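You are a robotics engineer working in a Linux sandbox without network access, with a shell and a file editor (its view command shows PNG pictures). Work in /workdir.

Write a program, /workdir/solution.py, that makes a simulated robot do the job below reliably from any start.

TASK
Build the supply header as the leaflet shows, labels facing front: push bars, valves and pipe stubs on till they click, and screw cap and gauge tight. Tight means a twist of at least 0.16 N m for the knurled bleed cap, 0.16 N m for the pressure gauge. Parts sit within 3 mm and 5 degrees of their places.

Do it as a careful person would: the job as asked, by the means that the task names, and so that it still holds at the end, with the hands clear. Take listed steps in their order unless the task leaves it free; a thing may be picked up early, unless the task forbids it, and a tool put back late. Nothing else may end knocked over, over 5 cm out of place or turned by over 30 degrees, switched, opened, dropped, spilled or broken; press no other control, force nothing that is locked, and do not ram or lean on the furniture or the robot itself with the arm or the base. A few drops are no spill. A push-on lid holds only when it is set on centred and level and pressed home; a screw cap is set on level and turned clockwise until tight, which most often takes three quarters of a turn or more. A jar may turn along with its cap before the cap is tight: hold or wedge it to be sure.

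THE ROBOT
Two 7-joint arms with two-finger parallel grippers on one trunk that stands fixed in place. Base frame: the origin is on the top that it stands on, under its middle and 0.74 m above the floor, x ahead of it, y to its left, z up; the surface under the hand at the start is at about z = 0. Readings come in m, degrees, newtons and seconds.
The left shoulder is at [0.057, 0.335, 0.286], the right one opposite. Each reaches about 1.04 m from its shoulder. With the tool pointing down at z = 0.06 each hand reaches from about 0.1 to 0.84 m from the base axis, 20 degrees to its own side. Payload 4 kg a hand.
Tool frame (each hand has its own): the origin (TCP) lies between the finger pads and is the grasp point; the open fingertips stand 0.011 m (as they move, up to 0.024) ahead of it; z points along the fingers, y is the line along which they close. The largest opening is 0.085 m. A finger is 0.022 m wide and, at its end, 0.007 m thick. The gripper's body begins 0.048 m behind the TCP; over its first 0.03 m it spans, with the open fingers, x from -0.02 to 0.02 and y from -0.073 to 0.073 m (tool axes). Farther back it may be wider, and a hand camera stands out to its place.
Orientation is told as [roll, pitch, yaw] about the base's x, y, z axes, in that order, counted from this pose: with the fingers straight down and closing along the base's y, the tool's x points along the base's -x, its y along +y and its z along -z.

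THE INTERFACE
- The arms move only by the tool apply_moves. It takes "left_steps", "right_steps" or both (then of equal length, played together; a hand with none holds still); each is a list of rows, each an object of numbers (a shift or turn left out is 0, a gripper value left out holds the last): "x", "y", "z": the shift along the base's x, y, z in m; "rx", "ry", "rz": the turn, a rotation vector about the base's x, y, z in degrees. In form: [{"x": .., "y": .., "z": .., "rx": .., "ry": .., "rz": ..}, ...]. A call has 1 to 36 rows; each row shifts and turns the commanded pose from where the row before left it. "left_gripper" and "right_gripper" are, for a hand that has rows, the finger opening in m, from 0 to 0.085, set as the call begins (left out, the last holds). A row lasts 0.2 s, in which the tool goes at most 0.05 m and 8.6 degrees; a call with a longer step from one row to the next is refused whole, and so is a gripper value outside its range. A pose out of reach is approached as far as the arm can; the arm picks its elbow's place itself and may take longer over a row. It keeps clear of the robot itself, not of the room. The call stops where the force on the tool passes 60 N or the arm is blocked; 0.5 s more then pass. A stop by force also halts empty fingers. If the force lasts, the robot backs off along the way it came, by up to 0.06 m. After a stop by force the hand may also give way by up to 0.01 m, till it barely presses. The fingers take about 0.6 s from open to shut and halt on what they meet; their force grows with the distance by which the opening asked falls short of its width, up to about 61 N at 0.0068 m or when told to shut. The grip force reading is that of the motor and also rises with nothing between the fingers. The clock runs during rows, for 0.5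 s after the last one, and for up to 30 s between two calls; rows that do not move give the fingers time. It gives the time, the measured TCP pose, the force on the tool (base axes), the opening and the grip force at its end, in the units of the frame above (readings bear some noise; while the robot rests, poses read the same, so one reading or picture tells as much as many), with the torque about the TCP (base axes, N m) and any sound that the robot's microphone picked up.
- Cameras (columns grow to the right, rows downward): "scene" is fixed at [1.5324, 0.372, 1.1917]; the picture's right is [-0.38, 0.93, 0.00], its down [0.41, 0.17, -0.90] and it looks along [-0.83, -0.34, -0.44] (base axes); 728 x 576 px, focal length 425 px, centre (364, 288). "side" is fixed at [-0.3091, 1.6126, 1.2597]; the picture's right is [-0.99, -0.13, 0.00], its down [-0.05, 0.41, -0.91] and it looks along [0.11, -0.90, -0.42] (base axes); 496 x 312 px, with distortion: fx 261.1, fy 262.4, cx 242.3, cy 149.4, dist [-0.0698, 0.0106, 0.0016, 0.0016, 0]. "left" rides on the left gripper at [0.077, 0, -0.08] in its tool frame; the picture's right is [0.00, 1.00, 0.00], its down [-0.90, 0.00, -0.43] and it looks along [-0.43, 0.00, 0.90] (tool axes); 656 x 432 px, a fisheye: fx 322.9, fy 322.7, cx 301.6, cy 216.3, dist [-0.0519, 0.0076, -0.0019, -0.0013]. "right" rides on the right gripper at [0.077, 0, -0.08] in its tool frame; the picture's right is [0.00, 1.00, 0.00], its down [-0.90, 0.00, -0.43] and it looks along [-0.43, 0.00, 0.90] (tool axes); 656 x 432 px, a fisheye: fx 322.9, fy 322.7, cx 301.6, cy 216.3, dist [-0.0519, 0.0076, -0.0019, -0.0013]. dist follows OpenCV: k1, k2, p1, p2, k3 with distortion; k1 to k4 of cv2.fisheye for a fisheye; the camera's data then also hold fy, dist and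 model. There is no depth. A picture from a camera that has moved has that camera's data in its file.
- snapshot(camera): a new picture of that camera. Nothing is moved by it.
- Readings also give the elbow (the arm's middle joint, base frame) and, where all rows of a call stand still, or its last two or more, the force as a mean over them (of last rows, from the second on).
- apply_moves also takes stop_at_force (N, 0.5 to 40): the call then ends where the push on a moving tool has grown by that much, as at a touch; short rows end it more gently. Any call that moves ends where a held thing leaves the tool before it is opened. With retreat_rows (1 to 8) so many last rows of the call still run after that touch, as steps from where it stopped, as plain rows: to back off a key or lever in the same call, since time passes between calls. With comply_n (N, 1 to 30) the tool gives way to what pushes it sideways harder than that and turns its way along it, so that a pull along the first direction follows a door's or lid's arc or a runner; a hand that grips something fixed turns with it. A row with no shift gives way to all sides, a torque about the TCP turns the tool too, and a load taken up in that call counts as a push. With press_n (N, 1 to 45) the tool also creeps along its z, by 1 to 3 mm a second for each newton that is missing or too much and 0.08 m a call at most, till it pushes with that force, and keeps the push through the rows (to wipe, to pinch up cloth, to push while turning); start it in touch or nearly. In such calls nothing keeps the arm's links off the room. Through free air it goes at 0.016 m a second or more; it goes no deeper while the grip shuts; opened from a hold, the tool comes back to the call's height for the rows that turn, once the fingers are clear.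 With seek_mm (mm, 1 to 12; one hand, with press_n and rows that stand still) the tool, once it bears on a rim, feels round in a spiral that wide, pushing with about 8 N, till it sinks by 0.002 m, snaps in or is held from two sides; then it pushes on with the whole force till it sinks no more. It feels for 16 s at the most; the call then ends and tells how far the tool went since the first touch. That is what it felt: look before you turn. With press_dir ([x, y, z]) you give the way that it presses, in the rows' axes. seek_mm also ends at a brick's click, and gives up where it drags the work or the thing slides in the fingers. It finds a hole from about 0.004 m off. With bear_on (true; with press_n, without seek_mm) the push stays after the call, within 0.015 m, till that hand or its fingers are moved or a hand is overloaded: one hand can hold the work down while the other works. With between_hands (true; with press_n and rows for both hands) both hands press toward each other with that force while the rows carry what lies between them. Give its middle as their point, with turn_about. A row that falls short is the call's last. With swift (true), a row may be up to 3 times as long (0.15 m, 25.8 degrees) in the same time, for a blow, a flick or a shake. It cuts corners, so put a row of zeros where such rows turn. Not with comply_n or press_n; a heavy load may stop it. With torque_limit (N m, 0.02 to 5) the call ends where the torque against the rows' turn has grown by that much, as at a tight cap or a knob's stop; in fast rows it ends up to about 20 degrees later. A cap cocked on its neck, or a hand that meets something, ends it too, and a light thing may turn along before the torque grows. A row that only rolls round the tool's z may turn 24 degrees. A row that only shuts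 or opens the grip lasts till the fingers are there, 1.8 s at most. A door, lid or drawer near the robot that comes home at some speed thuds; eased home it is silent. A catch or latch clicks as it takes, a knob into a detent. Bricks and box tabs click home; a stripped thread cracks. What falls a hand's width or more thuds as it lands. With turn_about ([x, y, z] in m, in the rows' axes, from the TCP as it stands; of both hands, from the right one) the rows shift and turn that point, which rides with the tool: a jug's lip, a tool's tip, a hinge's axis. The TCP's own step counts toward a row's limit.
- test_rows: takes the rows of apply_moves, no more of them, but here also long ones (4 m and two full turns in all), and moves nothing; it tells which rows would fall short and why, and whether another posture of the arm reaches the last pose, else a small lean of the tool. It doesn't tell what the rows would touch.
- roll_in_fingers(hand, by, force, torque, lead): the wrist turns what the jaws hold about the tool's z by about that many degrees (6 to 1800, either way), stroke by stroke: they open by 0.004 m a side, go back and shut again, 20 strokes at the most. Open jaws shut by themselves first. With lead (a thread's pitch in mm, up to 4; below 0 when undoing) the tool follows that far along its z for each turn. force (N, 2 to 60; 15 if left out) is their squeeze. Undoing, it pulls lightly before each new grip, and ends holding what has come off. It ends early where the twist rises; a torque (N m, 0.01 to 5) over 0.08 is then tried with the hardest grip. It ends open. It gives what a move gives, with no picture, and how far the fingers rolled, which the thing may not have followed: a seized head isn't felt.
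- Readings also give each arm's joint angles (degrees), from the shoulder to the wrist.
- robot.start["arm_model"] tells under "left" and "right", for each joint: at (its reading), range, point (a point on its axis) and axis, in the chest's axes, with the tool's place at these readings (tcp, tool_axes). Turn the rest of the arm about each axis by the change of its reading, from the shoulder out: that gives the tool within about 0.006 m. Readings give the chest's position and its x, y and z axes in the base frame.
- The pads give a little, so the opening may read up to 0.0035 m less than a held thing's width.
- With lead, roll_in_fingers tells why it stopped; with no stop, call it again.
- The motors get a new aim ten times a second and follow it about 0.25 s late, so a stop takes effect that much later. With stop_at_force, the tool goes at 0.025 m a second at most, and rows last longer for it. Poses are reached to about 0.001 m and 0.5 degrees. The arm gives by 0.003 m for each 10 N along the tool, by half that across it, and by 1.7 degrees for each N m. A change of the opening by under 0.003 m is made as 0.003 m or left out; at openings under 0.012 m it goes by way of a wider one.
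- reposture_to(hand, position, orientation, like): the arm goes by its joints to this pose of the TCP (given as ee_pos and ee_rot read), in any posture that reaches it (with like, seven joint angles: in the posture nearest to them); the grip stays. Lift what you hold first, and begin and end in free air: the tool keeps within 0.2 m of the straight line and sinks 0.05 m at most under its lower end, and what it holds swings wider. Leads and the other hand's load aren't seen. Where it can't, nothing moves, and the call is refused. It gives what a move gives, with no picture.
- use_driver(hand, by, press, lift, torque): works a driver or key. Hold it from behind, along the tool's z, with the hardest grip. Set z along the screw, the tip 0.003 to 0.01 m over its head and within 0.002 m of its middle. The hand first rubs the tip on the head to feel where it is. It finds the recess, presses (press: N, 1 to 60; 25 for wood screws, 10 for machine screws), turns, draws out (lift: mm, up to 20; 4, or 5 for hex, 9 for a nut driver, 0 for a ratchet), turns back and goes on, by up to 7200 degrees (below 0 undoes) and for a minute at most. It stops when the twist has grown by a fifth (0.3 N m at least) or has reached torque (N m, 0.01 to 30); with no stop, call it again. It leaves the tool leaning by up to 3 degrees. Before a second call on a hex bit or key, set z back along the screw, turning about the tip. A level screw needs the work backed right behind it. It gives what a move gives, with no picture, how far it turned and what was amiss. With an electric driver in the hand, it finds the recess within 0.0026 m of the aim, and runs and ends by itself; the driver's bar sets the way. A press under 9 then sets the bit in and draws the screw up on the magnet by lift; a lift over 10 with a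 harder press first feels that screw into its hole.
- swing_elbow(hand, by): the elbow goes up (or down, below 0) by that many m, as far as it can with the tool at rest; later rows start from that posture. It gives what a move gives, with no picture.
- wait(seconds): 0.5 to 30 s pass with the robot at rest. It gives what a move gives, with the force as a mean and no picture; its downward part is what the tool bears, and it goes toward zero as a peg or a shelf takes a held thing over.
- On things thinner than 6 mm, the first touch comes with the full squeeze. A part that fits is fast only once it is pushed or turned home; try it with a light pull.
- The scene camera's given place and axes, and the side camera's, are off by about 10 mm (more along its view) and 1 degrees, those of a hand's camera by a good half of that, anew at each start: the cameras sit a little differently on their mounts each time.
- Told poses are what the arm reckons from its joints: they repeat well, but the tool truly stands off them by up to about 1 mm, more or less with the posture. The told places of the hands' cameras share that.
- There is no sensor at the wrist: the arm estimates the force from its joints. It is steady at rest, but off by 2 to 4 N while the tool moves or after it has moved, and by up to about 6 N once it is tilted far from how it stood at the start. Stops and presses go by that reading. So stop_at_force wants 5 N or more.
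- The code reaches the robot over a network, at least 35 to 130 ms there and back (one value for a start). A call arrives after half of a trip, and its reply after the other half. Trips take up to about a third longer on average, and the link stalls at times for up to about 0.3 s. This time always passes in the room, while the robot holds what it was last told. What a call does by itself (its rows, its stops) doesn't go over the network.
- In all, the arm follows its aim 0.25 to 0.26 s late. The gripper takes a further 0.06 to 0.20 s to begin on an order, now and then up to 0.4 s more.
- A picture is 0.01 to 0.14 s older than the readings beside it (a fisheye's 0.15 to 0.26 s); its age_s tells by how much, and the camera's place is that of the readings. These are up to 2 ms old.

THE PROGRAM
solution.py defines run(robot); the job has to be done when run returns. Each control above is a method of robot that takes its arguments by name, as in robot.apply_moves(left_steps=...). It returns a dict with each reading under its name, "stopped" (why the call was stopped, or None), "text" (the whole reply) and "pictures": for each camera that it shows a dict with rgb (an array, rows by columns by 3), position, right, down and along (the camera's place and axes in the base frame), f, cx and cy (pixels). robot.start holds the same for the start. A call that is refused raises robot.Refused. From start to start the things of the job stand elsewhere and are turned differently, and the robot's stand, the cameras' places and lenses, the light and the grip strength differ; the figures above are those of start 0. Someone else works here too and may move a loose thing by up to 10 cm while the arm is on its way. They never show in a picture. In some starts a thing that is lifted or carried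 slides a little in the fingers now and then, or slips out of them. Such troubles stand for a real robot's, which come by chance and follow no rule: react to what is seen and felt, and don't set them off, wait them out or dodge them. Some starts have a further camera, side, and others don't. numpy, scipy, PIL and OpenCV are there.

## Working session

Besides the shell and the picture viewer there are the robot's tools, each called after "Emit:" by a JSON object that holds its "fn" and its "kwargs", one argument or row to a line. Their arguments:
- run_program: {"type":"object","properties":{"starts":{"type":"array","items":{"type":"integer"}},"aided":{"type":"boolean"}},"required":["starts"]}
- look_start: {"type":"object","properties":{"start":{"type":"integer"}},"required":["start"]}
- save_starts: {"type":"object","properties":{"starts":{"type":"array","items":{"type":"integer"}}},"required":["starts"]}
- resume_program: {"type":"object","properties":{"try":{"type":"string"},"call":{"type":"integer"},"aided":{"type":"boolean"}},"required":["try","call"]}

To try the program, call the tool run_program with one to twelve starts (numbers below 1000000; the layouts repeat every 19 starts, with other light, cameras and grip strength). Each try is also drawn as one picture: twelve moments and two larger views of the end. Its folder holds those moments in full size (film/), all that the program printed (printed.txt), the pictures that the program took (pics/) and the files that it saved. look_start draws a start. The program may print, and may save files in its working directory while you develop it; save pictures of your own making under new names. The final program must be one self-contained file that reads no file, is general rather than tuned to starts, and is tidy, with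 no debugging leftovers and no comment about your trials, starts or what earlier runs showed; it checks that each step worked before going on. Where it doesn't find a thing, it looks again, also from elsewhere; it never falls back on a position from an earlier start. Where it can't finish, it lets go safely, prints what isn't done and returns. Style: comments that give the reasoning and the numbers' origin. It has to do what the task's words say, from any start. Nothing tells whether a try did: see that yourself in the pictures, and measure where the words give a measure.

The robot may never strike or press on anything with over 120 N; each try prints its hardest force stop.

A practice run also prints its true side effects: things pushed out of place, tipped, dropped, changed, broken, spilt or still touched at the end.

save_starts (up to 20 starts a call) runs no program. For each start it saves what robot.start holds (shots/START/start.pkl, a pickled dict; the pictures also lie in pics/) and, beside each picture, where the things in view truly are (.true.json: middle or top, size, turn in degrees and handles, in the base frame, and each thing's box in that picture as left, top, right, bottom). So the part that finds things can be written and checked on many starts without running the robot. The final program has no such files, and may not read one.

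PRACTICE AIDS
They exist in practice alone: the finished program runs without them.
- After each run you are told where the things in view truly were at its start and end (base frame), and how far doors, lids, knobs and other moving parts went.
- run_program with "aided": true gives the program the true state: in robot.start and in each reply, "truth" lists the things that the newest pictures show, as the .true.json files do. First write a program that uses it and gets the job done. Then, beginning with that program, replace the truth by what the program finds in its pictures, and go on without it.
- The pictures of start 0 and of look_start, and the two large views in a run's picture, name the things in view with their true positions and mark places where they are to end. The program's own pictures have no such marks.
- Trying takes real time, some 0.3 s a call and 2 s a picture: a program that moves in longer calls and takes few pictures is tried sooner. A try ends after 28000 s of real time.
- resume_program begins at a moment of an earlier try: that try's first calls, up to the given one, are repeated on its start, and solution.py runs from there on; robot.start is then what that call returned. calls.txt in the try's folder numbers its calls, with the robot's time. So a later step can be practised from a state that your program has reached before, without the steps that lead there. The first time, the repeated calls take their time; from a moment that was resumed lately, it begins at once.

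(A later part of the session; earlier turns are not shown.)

```bash
cd /workdir; for s in 114 116 117 121 124 130 126; do echo "== $s"; case $s in 114) r='56,66p';; 116) r='52,60p';; 117) r='58,72p';; 121) r='52,61p';; 124) r='48,56p';; 130) r='62,72p';; 126) r='102,118p';; esac; sed -n "$r" runs/015_start$s/trace.txt | sed -E 's/(left|right) joints allow a turn about the tool.s z of: //' | cut -c1-400; done
```

```text
== 114
56 109.8 apply_moves lx8[-0.2, -0.0, -273.0, -0.1, -0.0, -0.0] -> p[147.2, 567.5, 107.2] r[0.1, 45.1, 14.7] F[-1.9, 0.1, -0.9] T[0.26, -0.2, 0.21] w0.0484 [360.0, -120.0]
57 110.9 wait seconds=0.5 ->  
58 110.9 snapshot camera=left ->  
59 112.2 apply_moves lx3[1.1, 0.2, -41.0, -0.1, -0.0, 0.1] -> p[149.1, 567.6, 65.5] r[-0.6, 45.1, 14.3] F[-2.5, 0.8, -0.3] T[0.07, -0.35, 0.41] w0.0484 [360.0, -110.0]
60 114.4 apply_moves lx8[-0.8, 0.2, -39.0, 0.4, 0.0, -0.1] stop_at_force=10 -> p[148.4, 567.4, 26.1] r[0.1, 45.1, 14.7] F[-1.8, -0.2, -0.6] T[0.2, -0.28, 0.35] w0.0484 [360.0, -110.0]
61 115.5 apply_moves lx1[0.0, 0.0, 0.0, 0.0, 0.0, 0.0] left_gripper=0.0 -> p[148.0, 568.0, 27.3] r[0.1, 45.1, 14.7] F[-2.12, -0.37, 0.18] T[0.28, -0.4, 0.28] w0.0363 [360.0, -110.0]
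62 116.7 apply_moves lx3[0.0, 0.0, 30.0, 0.0, 0.0, 0.0] -> p[147.7, 567.8, 56.7] r[0.1, 45.1, 14.7] F[-2.3, -0.9, -3.9] T[0.25, -0.15, 0.11] w0.0363 [360.0, -110.0]
63 116.7 test_rows lx8[291.4, 56.4, -29.3, 0.0, 0.0, -74.6] ->  every row is in reach
64 118.1 apply_moves lx16[291.4, 56.4, 0.7, 0.0, 0.0, -74.6] -> p[159.1, 574.8, 160.6] r[0.1, 44.5, 11.0] F[-1.9, 0.2, -1.7] T[0.13, -0.35, 0.26] w0.0 [360.0, -120.0] | stopped in row 4 (left hand): the held thing left the tool; the commanded pose is now the measured one
65 119.1 wait seconds=0.5 ->  
66 120.1 apply_moves lx1[0.0, 0.0, 0.0, 0.0, 0.0, 0.0] left_gripper=0.012 -> p[159.3, 574.9, 160.5] r[0.1, 44.7, 10.9] F[-1.53, 0.39, -1.54] T[0.11, -0.22, 0.26] w0.0121 [360.0, -120.0]
== 116
52 62.1 snapshot camera=left ->  
53 62.1 test_rows lx17[104.2, 87.4, -175.3, 1.3, 8.7, 193.6] ->  every row is in reach
54 99.3 apply_moves lx30[104.2, 87.4, -95.3, 1.3, 8.7, 193.6] left_gripper=0.038 -> p[408.0, 539.7, 108.1] r[-0.2, -0.1, -90.5] F[-0.6, -0.3, 0.0] T[0.06, -0.23, -0.03] w0.0385 [300.0, -180.0]
55 100.4 wait seconds=0.5 ->  
56 100.4 snapshot camera=left ->  
57 101.7 apply_moves lx3[0.0, -0.3, -40.3, 0.1, -0.2, 0.1] -> p[407.1, 539.0, 67.9] r[0.1, 0.1, -90.5] F[0.4, -0.2, -0.2] T[-0.12, -0.05, -0.07] w0.0385 [300.0, -180.0]
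58 103.6 apply_moves lx9[0.8, 0.3, -40.0, -0.1, 0.1, 0.0] stop_at_force=10 -> p[407.8, 539.3, 48.6] r[0.2, 0.1, -90.5] F[-1.5, 0.4, 1.6] T[-0.03, -0.27, -0.14] w0.0385 [300.0, -180.0] | stopped in row 7 (left hand): the force on the tool changed by as much as was asked; the commanded pose now lies on the row's line, as far along as the tool got
59 104.6 apply_moves lx1[0.0, 0.0, 0.0, 0.0, 0.0, 0.0] left_gripper=0.05 -> p[407.8, 539.3, 48.5] r[0.2, 0.1, -90.5] F[-1.03, 0.12, -0.02] T[-0.04, -0.2, -0.15] w0.0504 [300.0, -180.0]
60 106.0 apply_moves lx4[0.0, 0.0, 60.0, 0.0, 0.0, 0.0] -> p[407.9, 538.6, 108.2] r[0.2, 0.2, -90.5] F[-0.2, -0.5, 0.4] T[0.06, 0.02, -0.11] w0.0504 [300.0, -180.0]
== 117
58 97.8 apply_moves lx8[0.2, -0.0, -39.5, 0.2, 0.1, 0.1] stop_at_force=10 -> p[208.9, 544.5, 28.7] r[0.0, 29.7, 107.2] F[1.5, -3.1, 0.6] T[0.57, -0.01, -0.11] w0.0484 [110.0, -360.0]
59 99.5 apply_moves lx1[0.0, 0.0, 0.0, 0.0, 0.0, 0.0] left_gripper=0.0 -> p[208.9, 544.8, 28.8] r[0.0, 29.7, 107.2] F[1.57, -3.03, 0.77] T[0.56, 0.0, -0.11] w0.036 [110.0, -360.0]
60 100.4 apply_moves lx2[0.0, 0.0, 30.0, 0.0, 0.0, 0.0] -> p[209.1, 544.8, 58.9] r[0.0, 29.6, 107.1] F[-0.2, -1.3, -0.9] T[0.34, -0.17, -0.1] w0.036 [120.0, -360.0]
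61 102.9 apply_moves lx9[0.0, 0.0, 321.1, 0.0, 0.0, 0.0] -> p[209.0, 544.2, 379.9] r[0.0, 29.6, 107.2] F[0.0, -2.7, -0.5] T[0.51, -0.23, -0.08] w0.036 [30.0, -320.0]
62 reposture_to hand=left position=[0.199, 0.286, 0.38] orientation=[-0.797, -60.298, 52.692] like=[93.835, -0.675, -2.005, 124.139, 29.599, 109.853, 27.853] REFUSED it found no way there; nothing moved
63 reposture_to hand=left position=[0.199, 0.286, 0.38] orientation=[-0.797, -60.298, 52.692] like=[79.762, -0.302, -15.921, 123.758, 29.686, 109.77, 28.003] REFUSED it found no way there; nothing moved
64 reposture_to hand=left position=[0.199, 0.286, 0.38] orientation=[-0.797, -60.298, 52.692] like=[114.423, -1.298, 18.3, 124.701, 29.647, 110.084, 27.408] REFUSED it found no way there; nothing moved
65 104.1 wait seconds=0.5 ->  
66 105.0 apply_moves lx2[0.0, 0.0, 30.0, 0.0, 0.0, 0.0] -> p[209.3, 544.1, 410.3] r[0.0, 29.6, 107.2] F[-1.3, -2.7, -1.5] T[0.41, -0.42, 0.03] w0.036 [30.0, -320.0]
67 105.0 test_rows lx7[-0.5, 0.7, -381.5, -0.1, -0.0, 0.0] ->  every row is in reach
68 108.0 apply_moves lx10[-0.5, 0.7, -351.5, -0.1, -0.0, 0.0] -> p[208.4, 545.1, 58.7] r[0.0, 29.8, 107.1] F[0.0, -2.0, -2.1] T[0.26, -0.23, -0.05] w0.036 [120.0, -360.0]
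69 109.0 wait seconds=0.5 ->  
70 109.0 snapshot camera=left ->  
71 110.0 apply_moves lx2[0.4, -0.3, -17.9, 0.2, 0.1, 0.1] -> p[208.9, 544.3, 40.6] r[0.1, 29.9, 107.2] F[1.0, -2.5, -0.9] T[0.36, -0.07, -0.09] w0.036 [120.0, -360.0]
72 111.7 apply_moves lx3[-0.1, 0.5, -13.9, 0.0, 0.0, 0.0] stop_at_force=7 -> p[208.7, 545.1, 28.8] r[0.0, 29.9, 107.1] F[0.7, -3.4, 2.1] T[0.64, -0.12, -0.03] w0.036 [110.0, -360.0] | stopped in row 3 (left hand): the force on the tool changed by as much as was asked; the commanded pose now lies on the row's line, as far along as the tool got
== 121
52 62.7 snapshot camera=left ->  
53 62.7 test_rows lx20[-170.3, 572.3, 197.2, -0.3, 4.6, 269.7] ->  every row is in reach
54 101.5 apply_moves lx36[-112.3, 531.7, 188.9, 0.7, 5.3, 247.3] -> p[220.0, 866.3, 393.6] r[-0.2, 1.3, -62.9] F[1.7, 1.2, -2.1] T[-0.32, 0.26, -0.1] w0.0853 [210.0, -150.0]
55 103.3 apply_moves lx4[-58.0, 40.6, 8.3, -1.0, -0.7, 22.5] -> p[161.8, 906.8, 401.1] r[-0.3, -0.1, -40.4] F[0.4, -0.3, -1.3] T[0.04, 0.01, -0.01] w0.0853 [230.0, -120.0]
56 104.9 apply_moves rx2[0.0, 0.0, 0.0, 0.0, 0.0, 0.0] right_gripper=0.048 -> p[390.2, -485.6, 400.8] r[0.1, 0.0, -144.8] F[0.62, 0.06, 0.99] T[0.08, 0.16, 0.1] w0.0485 [290.0, -110.0]
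57 reposture_to hand=right position=[0.13, 0.416, 0.38] orientation=[-0.0, -30.0, 113.373] like=[83.373, 48.562, 24.86, 27.192, -38.629, 83.166, -140.095] REFUSED it found no way there; nothing moved
58 reposture_to hand=right position=[0.13, 0.416, 0.38] orientation=[-0.0, -30.0, 113.373] like=[77.969, 48.355, 1.464, 26.428, -18.481, 80.648, -144.841] REFUSED it found no way there; nothing moved
59 reposture_to hand=right position=[0.13, 0.416, 0.38] orientation=[-0.0, -30.0, 113.373] like=[85.982, 49.431, 37.076, 27.34, -49.189, 85.272, -138.068] REFUSED it found no way there; nothing moved
60 104.9 test_rows rx3[0.3, 0.2, -0.8, 0.1, 0.1, -0.2] ->  every row is in reach
61 106.6 apply_moves rx3[0.3, 0.2, -0.8, 0.1, 0.1, -0.2] -> p[390.1, -485.7, 399.8] r[0.1, 0.0, -144.8] F[0.4, -0.5, 0.8] T[0.14, 0.1, 0.12] w0.048 [290.0, -110.0]
== 124
48 73.1 wait seconds=0.5 ->  
49 73.1 snapshot camera=left ->  
50 73.1 test_rows lx6[-6.2, -280.5, -26.3, -3.0, 4.2, -47.7] ->  every row is in reach
51 76.2 apply_moves lx10[-6.2, -280.5, -26.3, -3.0, 4.2, -47.7] left_gripper=0.085 -> p[321.8, 101.6, 202.6] r[0.0, 15.3, 10.9] F[1.4, -2.2, -1.3] T[0.43, 0.3, -0.23] w0.0853 [360.0, -20.0]
52 77.3 wait seconds=0.5 ->  
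53 77.3 snapshot camera=left ->  
54 109.6 apply_moves lx5[0.0, 0.0, 177.1, 0.0, 0.0, 0.0] left_gripper=0.027 -> p[322.0, 103.4, 356.8] r[-0.1, 15.1, 11.0] F[3.0, -1.3, -0.6] T[0.22, 0.43, -0.14] w0.0269 left hand out of reach, approached as far as the arm can: row 5 (row 5: joint 6, 7 at its end (1 is at the shoulder); short by 0.024 m and 0.0 degrees) | [360.0, 0.0]
55 110.7 apply_moves lx2[0.0, 0.0, 23.2, 0.0, 0.0, 0.0] -> p[321.4, 104.2, 358.2] r[-0.2, 15.2, 11.0] F[0.3, -1.7, -1.9] T[0.31, 0.09, -0.17] w0.0269 left hand out of reach, approached as far as the arm can: row 2 (row 2: joint 6, 7 at its end (1 is at the shoulder); short by 0.021 m and 0.0 degrees) | [360.0, 0.0]
== 130
62 116.4 test_rows lx12[-12.1, 22.5, -29.6, 0.0, -0.1, -128.8] ->  every row is in reach
63 121.4 apply_moves lx20[-12.1, 22.5, 0.4, 0.0, -0.1, -128.8] -> p[329.9, 540.0, 56.7] r[-0.2, 0.0, -120.1] F[0.9, 0.0, -1.3] T[-0.18, 0.17, 0.03] w0.036 [270.0, -150.0]
64 122.6 wait seconds=0.5 ->  
65 122.6 snapshot camera=left ->  
66 124.6 apply_moves lx2[-0.3, 0.1, -18.1, 0.1, -0.2, -0.3] -> p[330.2, 540.6, 38.1] r[0.1, 0.3, -120.3] F[0.0, 0.3, 0.4] T[-0.06, 0.05, 0.01] w0.036 [270.0, -150.0]
67 125.8 apply_moves lx3[-0.6, -0.2, -13.3, 0.0, 0.0, 0.0] stop_at_force=7 -> p[329.3, 540.6, 26.7] r[0.1, 0.3, -120.3] F[-0.6, -0.8, 4.5] T[0.0, 0.03, 0.0] w0.036 [270.0, -150.0]
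68 127.2 apply_moves lx1[0.0, 0.0, 0.0, 0.0, 0.0, 0.0] left_gripper=0.048 -> p[329.3, 540.6, 26.7] r[0.1, 0.3, -120.3] F[-0.22, -0.22, 1.51] T[0.03, -0.01, -0.01] w0.048 [270.0, -150.0]
69 129.8 apply_moves lx6[0.0, 0.0, 80.0, 0.0, 0.0, 0.0] -> p[329.5, 540.2, 105.4] r[0.1, 0.3, -120.3] F[-1.5, -0.7, -1.1] T[-0.03, -0.27, -0.08] w0.048 [280.0, -150.0]
70 137.2 apply_moves lx7[0.0, 0.0, 274.6, 0.0, 0.0, 0.0] left_gripper=0.048 -> p[329.0, 540.2, 379.4] r[0.1, 0.5, -120.3] F[-1.6, -0.3, -0.2] T[0.03, -0.18, -0.04] w0.048 [260.0, -150.0]
71 137.2 test_rows lx8[-169.5, 366.5, 20.6, -0.5, 0.0, 80.3] ->  every row is in reach
72 141.3 apply_moves lx14[-169.5, 366.5, 20.6, -0.5, 0.0, 80.3] -> p[159.1, 906.6, 400.1] r[-0.3, -0.2, -39.9] F[0.9, -0.2, -1.3] T[-0.06, 0.1, 0.03] w0.048 [240.0, -110.0]
== 126
102 183.4 apply_moves lx1[0.0, 0.0, 0.0, 0.0, 0.0, 0.0] left_gripper=0.048 -> p[310.0, 327.3, 45.4] r[-0.3, -29.7, 90.1] F[-0.79, 1.44, -0.86] T[-0.06, -0.08, -0.06] w0.048 [190.0, -320.0]
103 185.2 apply_moves lx6[0.0, 0.0, 80.0, 0.0, 0.0, 0.0] -> p[309.4, 327.0, 125.8] r[-0.4, -29.6, 90.1] F[-0.7, 1.4, -1.6] T[-0.11, -0.14, -0.07] w0.048 [200.0, -340.0]
104 185.2 test_rows lx16[0.2, 32.6, -81.1, -0.2, 9.9, 180.1] ->  every row is in reach
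105 196.9 apply_moves lx32[0.2, 32.6, -1.1, -0.2, 9.9, 180.1] left_gripper=0.048 -> p[309.6, 360.8, 123.6] r[0.1, -45.3, -90.2] F[0.6, 0.4, 1.3] T[0.03, -0.03, -0.02] w0.048 [330.0, -200.0]
106 198.0 wait seconds=0.5 ->  
107 198.0 snapshot camera=left ->  
108 200.0 apply_moves lx2[1.6, 2.0, -38.6, 0.1, 0.1, -0.6] -> p[311.9, 362.7, 85.2] r[0.1, -45.2, -90.1] F[-0.5, 0.0, 1.9] T[0.17, -0.09, 0.04] w0.048 [320.0, -210.0]
109 202.3 apply_moves lx9[-0.6, -0.3, -40.3, 0.2, 0.1, -0.1] stop_at_force=10 -> p[311.4, 363.2, 45.1] r[-0.1, -44.9, -90.3] F[-0.4, 0.4, 2.7] T[0.23, -0.04, 0.12] w0.048 [310.0, -210.0]
110 204.0 apply_moves lx1[0.0, 0.0, 0.0, 0.0, 0.0, 0.0] left_gripper=0.0 -> p[311.1, 363.1, 45.2] r[-0.1, -44.9, -90.3] F[-0.74, 0.29, 2.29] T[0.05, -0.09, 0.19] w0.0365 [310.0, -210.0]
111 205.0 apply_moves lx2[0.0, 0.0, 30.0, 0.0, 0.0, 0.0] -> p[310.7, 362.8, 75.7] r[0.0, -44.7, -90.3] F[0.1, -1.2, -0.1] T[0.18, -0.11, 0.05] w0.0365 [310.0, -210.0]
112 208.1 apply_moves lx8[0.0, 0.0, 304.3, 0.0, 0.0, 0.0] -> p[311.5, 363.1, 378.3] r[-0.1, -44.8, -90.3] F[0.4, 1.8, 0.1] T[-0.16, 0.08, 0.03] w0.0365 [210.0, -140.0]
113 212.8 reposture_to hand=left position=[0.219, 0.272, 0.38] orientation=[-0.384, 45.1, 51.799] like=[-32.663, 3.057, -11.444, 107.018, -22.263, 109.058, 149.23] -> p[271.1, 310.1, 380.2] r[-0.2, -0.5, 162.5] F[-0.8, -0.1, 0.1] T[0.13, 0.05, -0.03] w0.0 heard: thud, thud | stopped (left hand): the held thing left the tool; the commanded pose is now the measured one
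114 212.8 test_rows lx3[-51.7, -37.9, -315.3, -50.7, -15.9, -103.9] ->  every row is in reach
115 217.6 apply_moves lx15[-51.7, -37.9, -285.3, -50.7, -15.9, -103.9] -> p[218.9, 272.9, 95.6] r[-0.6, 45.0, 51.5] F[-0.6, 1.0, 0.6] T[-0.07, -0.18, 0.28] w0.0 [140.0, -360.0]
116 218.7 wait seconds=0.5 ->  
117 218.7 snapshot camera=left ->  
118 219.9 wait seconds=0.5 ->  
```

```bash
cd /workdir; ls; ls src dev runs | head -100; wc -l src/*.py; cat src/p1_motion.py
```

```text
dev
pics
runs
shots
solution.py
src
start0
dev:
base.py
build.py
cam.py
colours.pkl
common.py
dims.py
lib.py
lst.py
m005.pkl
m_erect.py
m_hand.py
m_survey.py
show.py
t1.py
t2.py
tail.py
train.py

runs:
002_start0
003_start0
005_start0
006_start0
007_start0
008_start0
009_start0
010_start0
011_start101
011_start102
011_start103
011_start104
012_start0
013_start114
013_start115
013_start116
013_start117
013_start118
013_start119
013_start120
013_start121
013_start122
013_start123
013_start124
013_start125
014_start116
014_start118
014_start120
015_start114
015_start116
015_start117
015_start120
015_start121
015_start122
015_start124
015_start125
015_start126
015_start127
015_start130
015_start131

src:
p1_motion.py
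p2_shapes.py
p3_vision.py
p4_search.py
p5_bench.py
p6_plan.py
p7_work.py
  318 src/p1_motion.py
  234 src/p2_shapes.py
  211 src/p3_vision.py
  228 src/p4_search.py
  150 src/p5_bench.py
  249 src/p6_plan.py
  331 src/p7_work.py
 1721 total
import copy
import functools
import itertools

import cv2
import numpy as np
from scipy import ndimage
from scipy.optimize import linear_sum_assignment
from scipy.spatial import ConvexHull
from scipy.spatial.transform import Rotation

MM = 0.001
UP = np.array([0.0, 0.0, 1.0])


class Trouble(Exception):
    """A step went wrong in a way that calls for a new look and another attempt."""


# ----------------------------------------------------------------------------------------------
# Poses (4 x 4 matrices; metres and degrees)
# ----------------------------------------------------------------------------------------------

def shift(*xyz):
    pose = np.eye(4)
    pose[:3, 3] = np.ravel(xyz)
    return pose


def spin(vector):
    """The turn by a rotation vector in radians."""
    pose = np.eye(4)
    pose[:3, :3] = cv2.Rodrigues(np.asarray(vector, float))[0]
    return pose


def turn(axis, degrees):
    return spin(np.eye(3)["xyz".index(axis)] * np.radians(degrees))


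def inverse(pose):
    back = np.eye(4)
    back[:3, :3] = pose[:3, :3].T
    back[:3, 3] = -pose[:3, 3] @ pose[:3, :3]
    return back


def carry(pose, points):
    return points @ pose[:3, :3].T + pose[:3, 3]


def raised(pose, height):
    return shift(0, 0, height) @ pose


def moved_to(pose, position):
    return shift(position - pose[:3, 3]) @ pose


def between(start, end):
    """Shift and rotation vector (radians), in base axes, that lead from one pose to another."""
    rotation = Rotation.from_matrix(end[:3, :3] @ start[:3, :3].T)
    return np.r_[end[:3, 3] - start[:3, 3], rotation.as_rotvec()]


def stepped(pose, step):
    return moved_to(spin(step[3:]) @ pose, pose[:3, 3] + step[:3])


def wrapped(degrees):
    return (degrees + 180) % 360 - 180


def heading(vector):
    return np.degrees(np.arctan2(vector[1], vector[0]))


def angle(a, b):
    return np.degrees(np.arccos(np.clip(a @ b, -1, 1)))


HAND_DOWN = np.diag([-1.0, 1.0, -1.0, 1.0])     # the tool's axes at roll = pitch = yaw = 0


def tool_pose(position, yaw=0.0, pitch=0.0):
    return shift(position) @ turn("z", yaw) @ turn("y", pitch) @ HAND_DOWN


def yaw_and_lean(tool):
    """Splits a tool's attitude into a yaw and the lean (rotation vector) that comes before it."""
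    x, y, z, w = Rotation.from_matrix((tool @ HAND_DOWN)[:3, :3]).as_quat()
    yaw = wrapped(np.degrees(2 * np.arctan2(z, w)))
    return yaw, between(HAND_DOWN, turn("z", -yaw) @ tool)[3:]


# ----------------------------------------------------------------------------------------------
# The arms
# ----------------------------------------------------------------------------------------------

def as_row(step):
    values = np.r_[step[:3], np.degrees(step[3:])]
    return dict(zip(("x", "y", "z", "rx", "ry", "rz"), map(float, values)))


class Arm:
    """One arm: its readings, its kinematics and its moves."""

    def __init__(self, robot, name):
        self.robot, self.name = robot, name
        model = robot.start["arm_model"][name]
        chest = shift(robot.start["chest position"])
        chest[:3, :3] = np.transpose(robot.start["chest axes"])
        self.at = np.radians(model["at"])
        self.low, self.high = np.radians(model["range"]).T
        self.points = carry(chest, np.array(model["point"]))
        self.axes = np.array(model["axis"]) @ chest[:3, :3].T
        self.axes /= np.linalg.norm(self.axes, axis=1, keepdims=True)
        self.shoulder = self.points[1]
        self.clicked = False            # since this was last reset
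        self.read(robot.start)
        self.home = self.pose
        self.wrist = np.linalg.norm(self.points[5] - self.pose[:3, 3])    # behind the TCP
        self.mount = np.zeros(6)        # how its camera sits off the told place
        self.parked = False

    def read(self, reply):
        self.pose = shift(reply[self.name + "_ee_pos"])
        attitude = Rotation.from_euler("xyz", reply[self.name + "_ee_rot"], degrees=True)
        self.pose[:3, :3] = attitude.as_matrix() @ HAND_DOWN[:3, :3]
        self.joints = np.radians(reply[self.name + "_joint angles"])
        self.opening = reply[self.name + "_grip_width"]
        self.clicked |= any(line.startswith("heard") and "snap" in line for line in reply.get("text", "").split("\n"))
        P(setattr(self, 'force', np.array(reply.get(self.name + "_mean force", reply[self.name + "_wrist_force"]))))
        return reply

    # ---- kinematics

    def chain(self, joints):
        """Tool pose, Jacobian and joint points at these joint angles."""
        link, points, axes = np.eye(4), np.zeros((7, 3)), np.zeros((7, 3))
        for i, change in enumerate(joints - self.at):
            points[i], axes[i] = carry(link, self.points[i]), link[:3, :3] @ self.axes[i]
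            step = spin(self.axes[i] * change)
            step[:3, 3] = self.points[i] - step[:3, :3] @ self.points[i]
            link = link @ step
        tool = link @ self.home
        return tool, np.c_[np.cross(axes, tool[:3, 3] - points), axes].T, points

    def solve(self, goal, joints, margin=0.0):
        """The joint angles for a pose by the least joint motion, as the robot's rows go; or None."""
        low, high = self.low + margin, self.high - margin
        joints = np.clip(joints, low, high)
        for _ in range(40):
            tool, jacobian, _ = self.chain(joints)
            error = between(tool, goal)
            if np.abs(error).max() < 5e-4:
                return joints
            free = np.ones(7, bool)
            for _ in range(3):
                active = jacobian * free
                step = active.T @ np.linalg.solve(active @ active.T + 1e-4 * np.eye(6), error)
                stuck = ((joints <= low) & (step < 0)) | ((joints >= high) & (step > 0))
                if not stuck.any():
                    break
                free &= ~stuck
            joints = np.clip(joints + step * min(1, 0.3 / np.abs(step).max()), low, high)
        return None

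    def follow(self, poses, joints):
        """The posture in which a run through these poses ends, and its lowest elbow; or None."""
        elbow = np.inf
        for pose in poses:
            joints = self.solve(pose, joints)
            if joints is None:
                return None
            elbow = min(elbow, self.chain(joints)[2][3, 2])
        return joints, elbow

    def stretch(self, tool):
        """Distance from shoulder to wrist, which the elbow's range confines."""
        return np.linalg.norm(tool[:3, 3] - self.wrist * tool[:3, 2] - self.shoulder)

    def reaches(self, tool):
        # The elbow's ends (145 and 2 degrees) give 0.243 and 0.735 m; the rest is a reserve for
        # corrections and for the lead of the command while pressing.
        return 0.253 < self.stretch(tool) < 0.715

    def azimuth(self, position):
        return heading(position - self.shoulder)

    def postures(self, poses):
        """Postures at the first pose from which all the others follow, high elbow first."""
        found = []
        wrist = poses[0][:3, 3] - self.wrist * poses[0][:3, 2]
        for swivel, roll in itertools.product((0, -50, 50), (-120, 0, 120)):
            first = np.sign(self.axes[0, 2]) * self.azimuth(wrist) + swivel
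            seed = np.radians([first, 25, swivel, 95, 0, 60, roll])
            joints = self.solve(poses[0], seed, margin=np.radians(3))
            end = None if joints is None else self.follow(poses, joints)
            if end is not None:
                room = min(np.min(np.minimum(q - self.low, self.high - q)[[0, 2, 4, 5, 6]])
                           for q in (joints, end[0]))
                found.append((end[1] + 0.2 * min(room, 0.6), joints))
        return [joints for _, joints in sorted(found, key=lambda entry: -entry[0])]

    # ---- moves

    def rows(self, rows, grip=None, **options):
        if grip is not None:
            options[self.name + "_gripper"] = float(np.clip(grip, 0, 0.085))
        self.parked = False
        return self.read(self.robot.apply_moves(**{self.name + "_steps": rows}, **options))

    def rows_through(self, poses, stride):
        """Rows from the measured pose on; a row may be 0.05 m and 8.6 degrees long."""
        rows = []
        for start, end in zip([self.pose] + poses, poses):
            step = between(start, end)
            count = max(np.linalg.norm(step[:3]) / stride, np.degrees(np.linalg.norm(step[3:])) / 8.4)
            count = max(1, int(np.ceil(count)))
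            rows += [as_row(step / count)] * count
        return rows

    def move(self, poses, stride=0.045, grip=None, **options):
        """Goes through the poses in straight lines; anything that ends the move early is trouble."""
        rows = self.rows_through(list(poses), stride)
        for first in range(0, len(rows), 36):
            reply = self.rows(rows[first:first + 36], grip, **options)
            if reply["stopped"] or "out of reach" in reply["text"]:
                raise Trouble(f"{self.name} arm: {reply['stopped'] or 'a pose was out of reach'}")

    def touch(self, goal, force):
        """Goes slowly toward the goal till it is there or meets that much force."""
        return self.rows(self.rows_through([goal], 0.005), stop_at_force=force)

    def press(self, force, rows=8, **options):
        return self.rows([{}] * rows, press_n=force, press_dir=[0, 0, -1], **options)

    def rise(self, height):
        """Straight up and slowly, as when fingers or a part have to come clear of something."""
        self.move([raised(self.pose, height)], stride=0.015)

    def grip(self, opening):
        """A single row that stands still lasts till the fingers are there."""
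        return self.rows([{}], grip=opening)

    def can(self, poses):
        """Asks the robot itself, which also knows where the arm would meet its own body."""
        poses = poses[::-1][::len(poses) // 36 + 1][::-1]
        rows = [as_row(between(a, b)) for a, b in zip([self.pose] + poses, poses)]
        try:
            return "fall short" not in self.robot.test_rows(**{self.name + "_steps": rows})["text"]
        except self.robot.Refused:
            return False

    def arc(self, start, end, long_way):
        """Poses that swing round the arm's own foot instead of cutting across it."""
        (yaw0, lean0), (yaw1, lean1) = yaw_and_lean(start), yaw_and_lean(end)
        yaw = wrapped(yaw1 - yaw0)
        yaw -= 360 * np.sign(yaw) * long_way
        polar0, polar1 = ([np.linalg.norm((p[:3, 3] - self.shoulder)[:2]), self.azimuth(p[:3, 3]), p[2, 3]]
                          for p in (start, end))
        change = np.subtract(polar1, polar0)
        length = np.linalg.norm([change[0], np.radians(change[1]) * max(polar0[0], polar1[0]), change[2]])
        turned = abs(yaw) + np.degrees(np.linalg.norm(lean1 - lean0))
        poses = []
        for part in np.linspace(0, 1, int(max(length / 0.085, turned / 16)) + 2)[1:]:
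            radius, azimuth, z = polar0 + part * change
            position = self.shoulder * [1, 1, 0] + carry(turn("z", azimuth), np.array([radius, 0, z]))
            poses.append(shift(position) @ turn("z", yaw0 + part * yaw)
                         @ spin(lean0 + part * (lean1 - lean0)) @ HAND_DOWN)
        return poses

    def aloft(self, tool, height):
        """The pose above this one at that height at least, drawn in where that is too far."""
        high = raised(tool, max(0, height - tool[2, 3]))
        inward = (self.shoulder - high[:3, 3]) * [1, 1, 0]
        while self.stretch(high) > 0.725:
            high = shift(0.01 * inward) @ high
        return high

    def travel(self, goal, height, then=(), grip=None):
        """Up to a safe height, across and down to the goal, in a posture that suits what follows."""
        start, over = self.aloft(self.pose, height), self.aloft(goal, height)
        ways = []
        for long_way in (False, True):
            path = [start] + self.arc(start, over, long_way) + [goal]
            end = self.follow(path + list(then), self.joints)
            # An elbow that sinks shows that the wrist is being wound against its end.
            if end is not None and end[1] > 0.42:
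                ways.append((0.1 * long_way - end[1], path))
        for _, path in sorted(ways, key=lambda way: way[0]):
            if self.can(path + list(then)):
                return self.move(path, grip=grip)
        # A change of posture may sink by 0.05 m and swing wide, so it is made well above the leaflet.
        self.move([start, self.aloft(self.pose, 0.38)], grip=grip)
        over = self.aloft(goal, 0.38)
        attitude = Rotation.from_matrix((over @ HAND_DOWN)[:3, :3]).as_euler("xyz", degrees=True)
        for joints in self.postures([over, goal] + list(then))[:3]:
            try:
                self.read(self.robot.reposture_to(hand=self.name, position=over[:3, 3].tolist(),
                                                  orientation=attitude.tolist(),
                                                  like=np.degrees(joints).tolist()))
            except self.robot.Refused:
                continue
            if self.can([self.aloft(goal, height), goal] + list(then)):
                return self.move([self.aloft(goal, height), goal])
        raise Trouble(f"{self.name} arm: no way to {goal[:3, 3].round(3)}")

    def park(self):
        """Stretched out to its own side, so that even its upper arm leans away from the work."""
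        if not self.parked:
            azimuth = 80 * np.sign(self.shoulder[1]) if self.name == "left" else -25
            reach = 0.58 if self.name == "left" else 0.36
            spot = self.shoulder * [1, 1, 0] + carry(turn("z", azimuth), np.array([reach, 0, 0.4]))
            self.travel(tool_pose(spot, azimuth - 120), 0.3)
            self.parked = True
```

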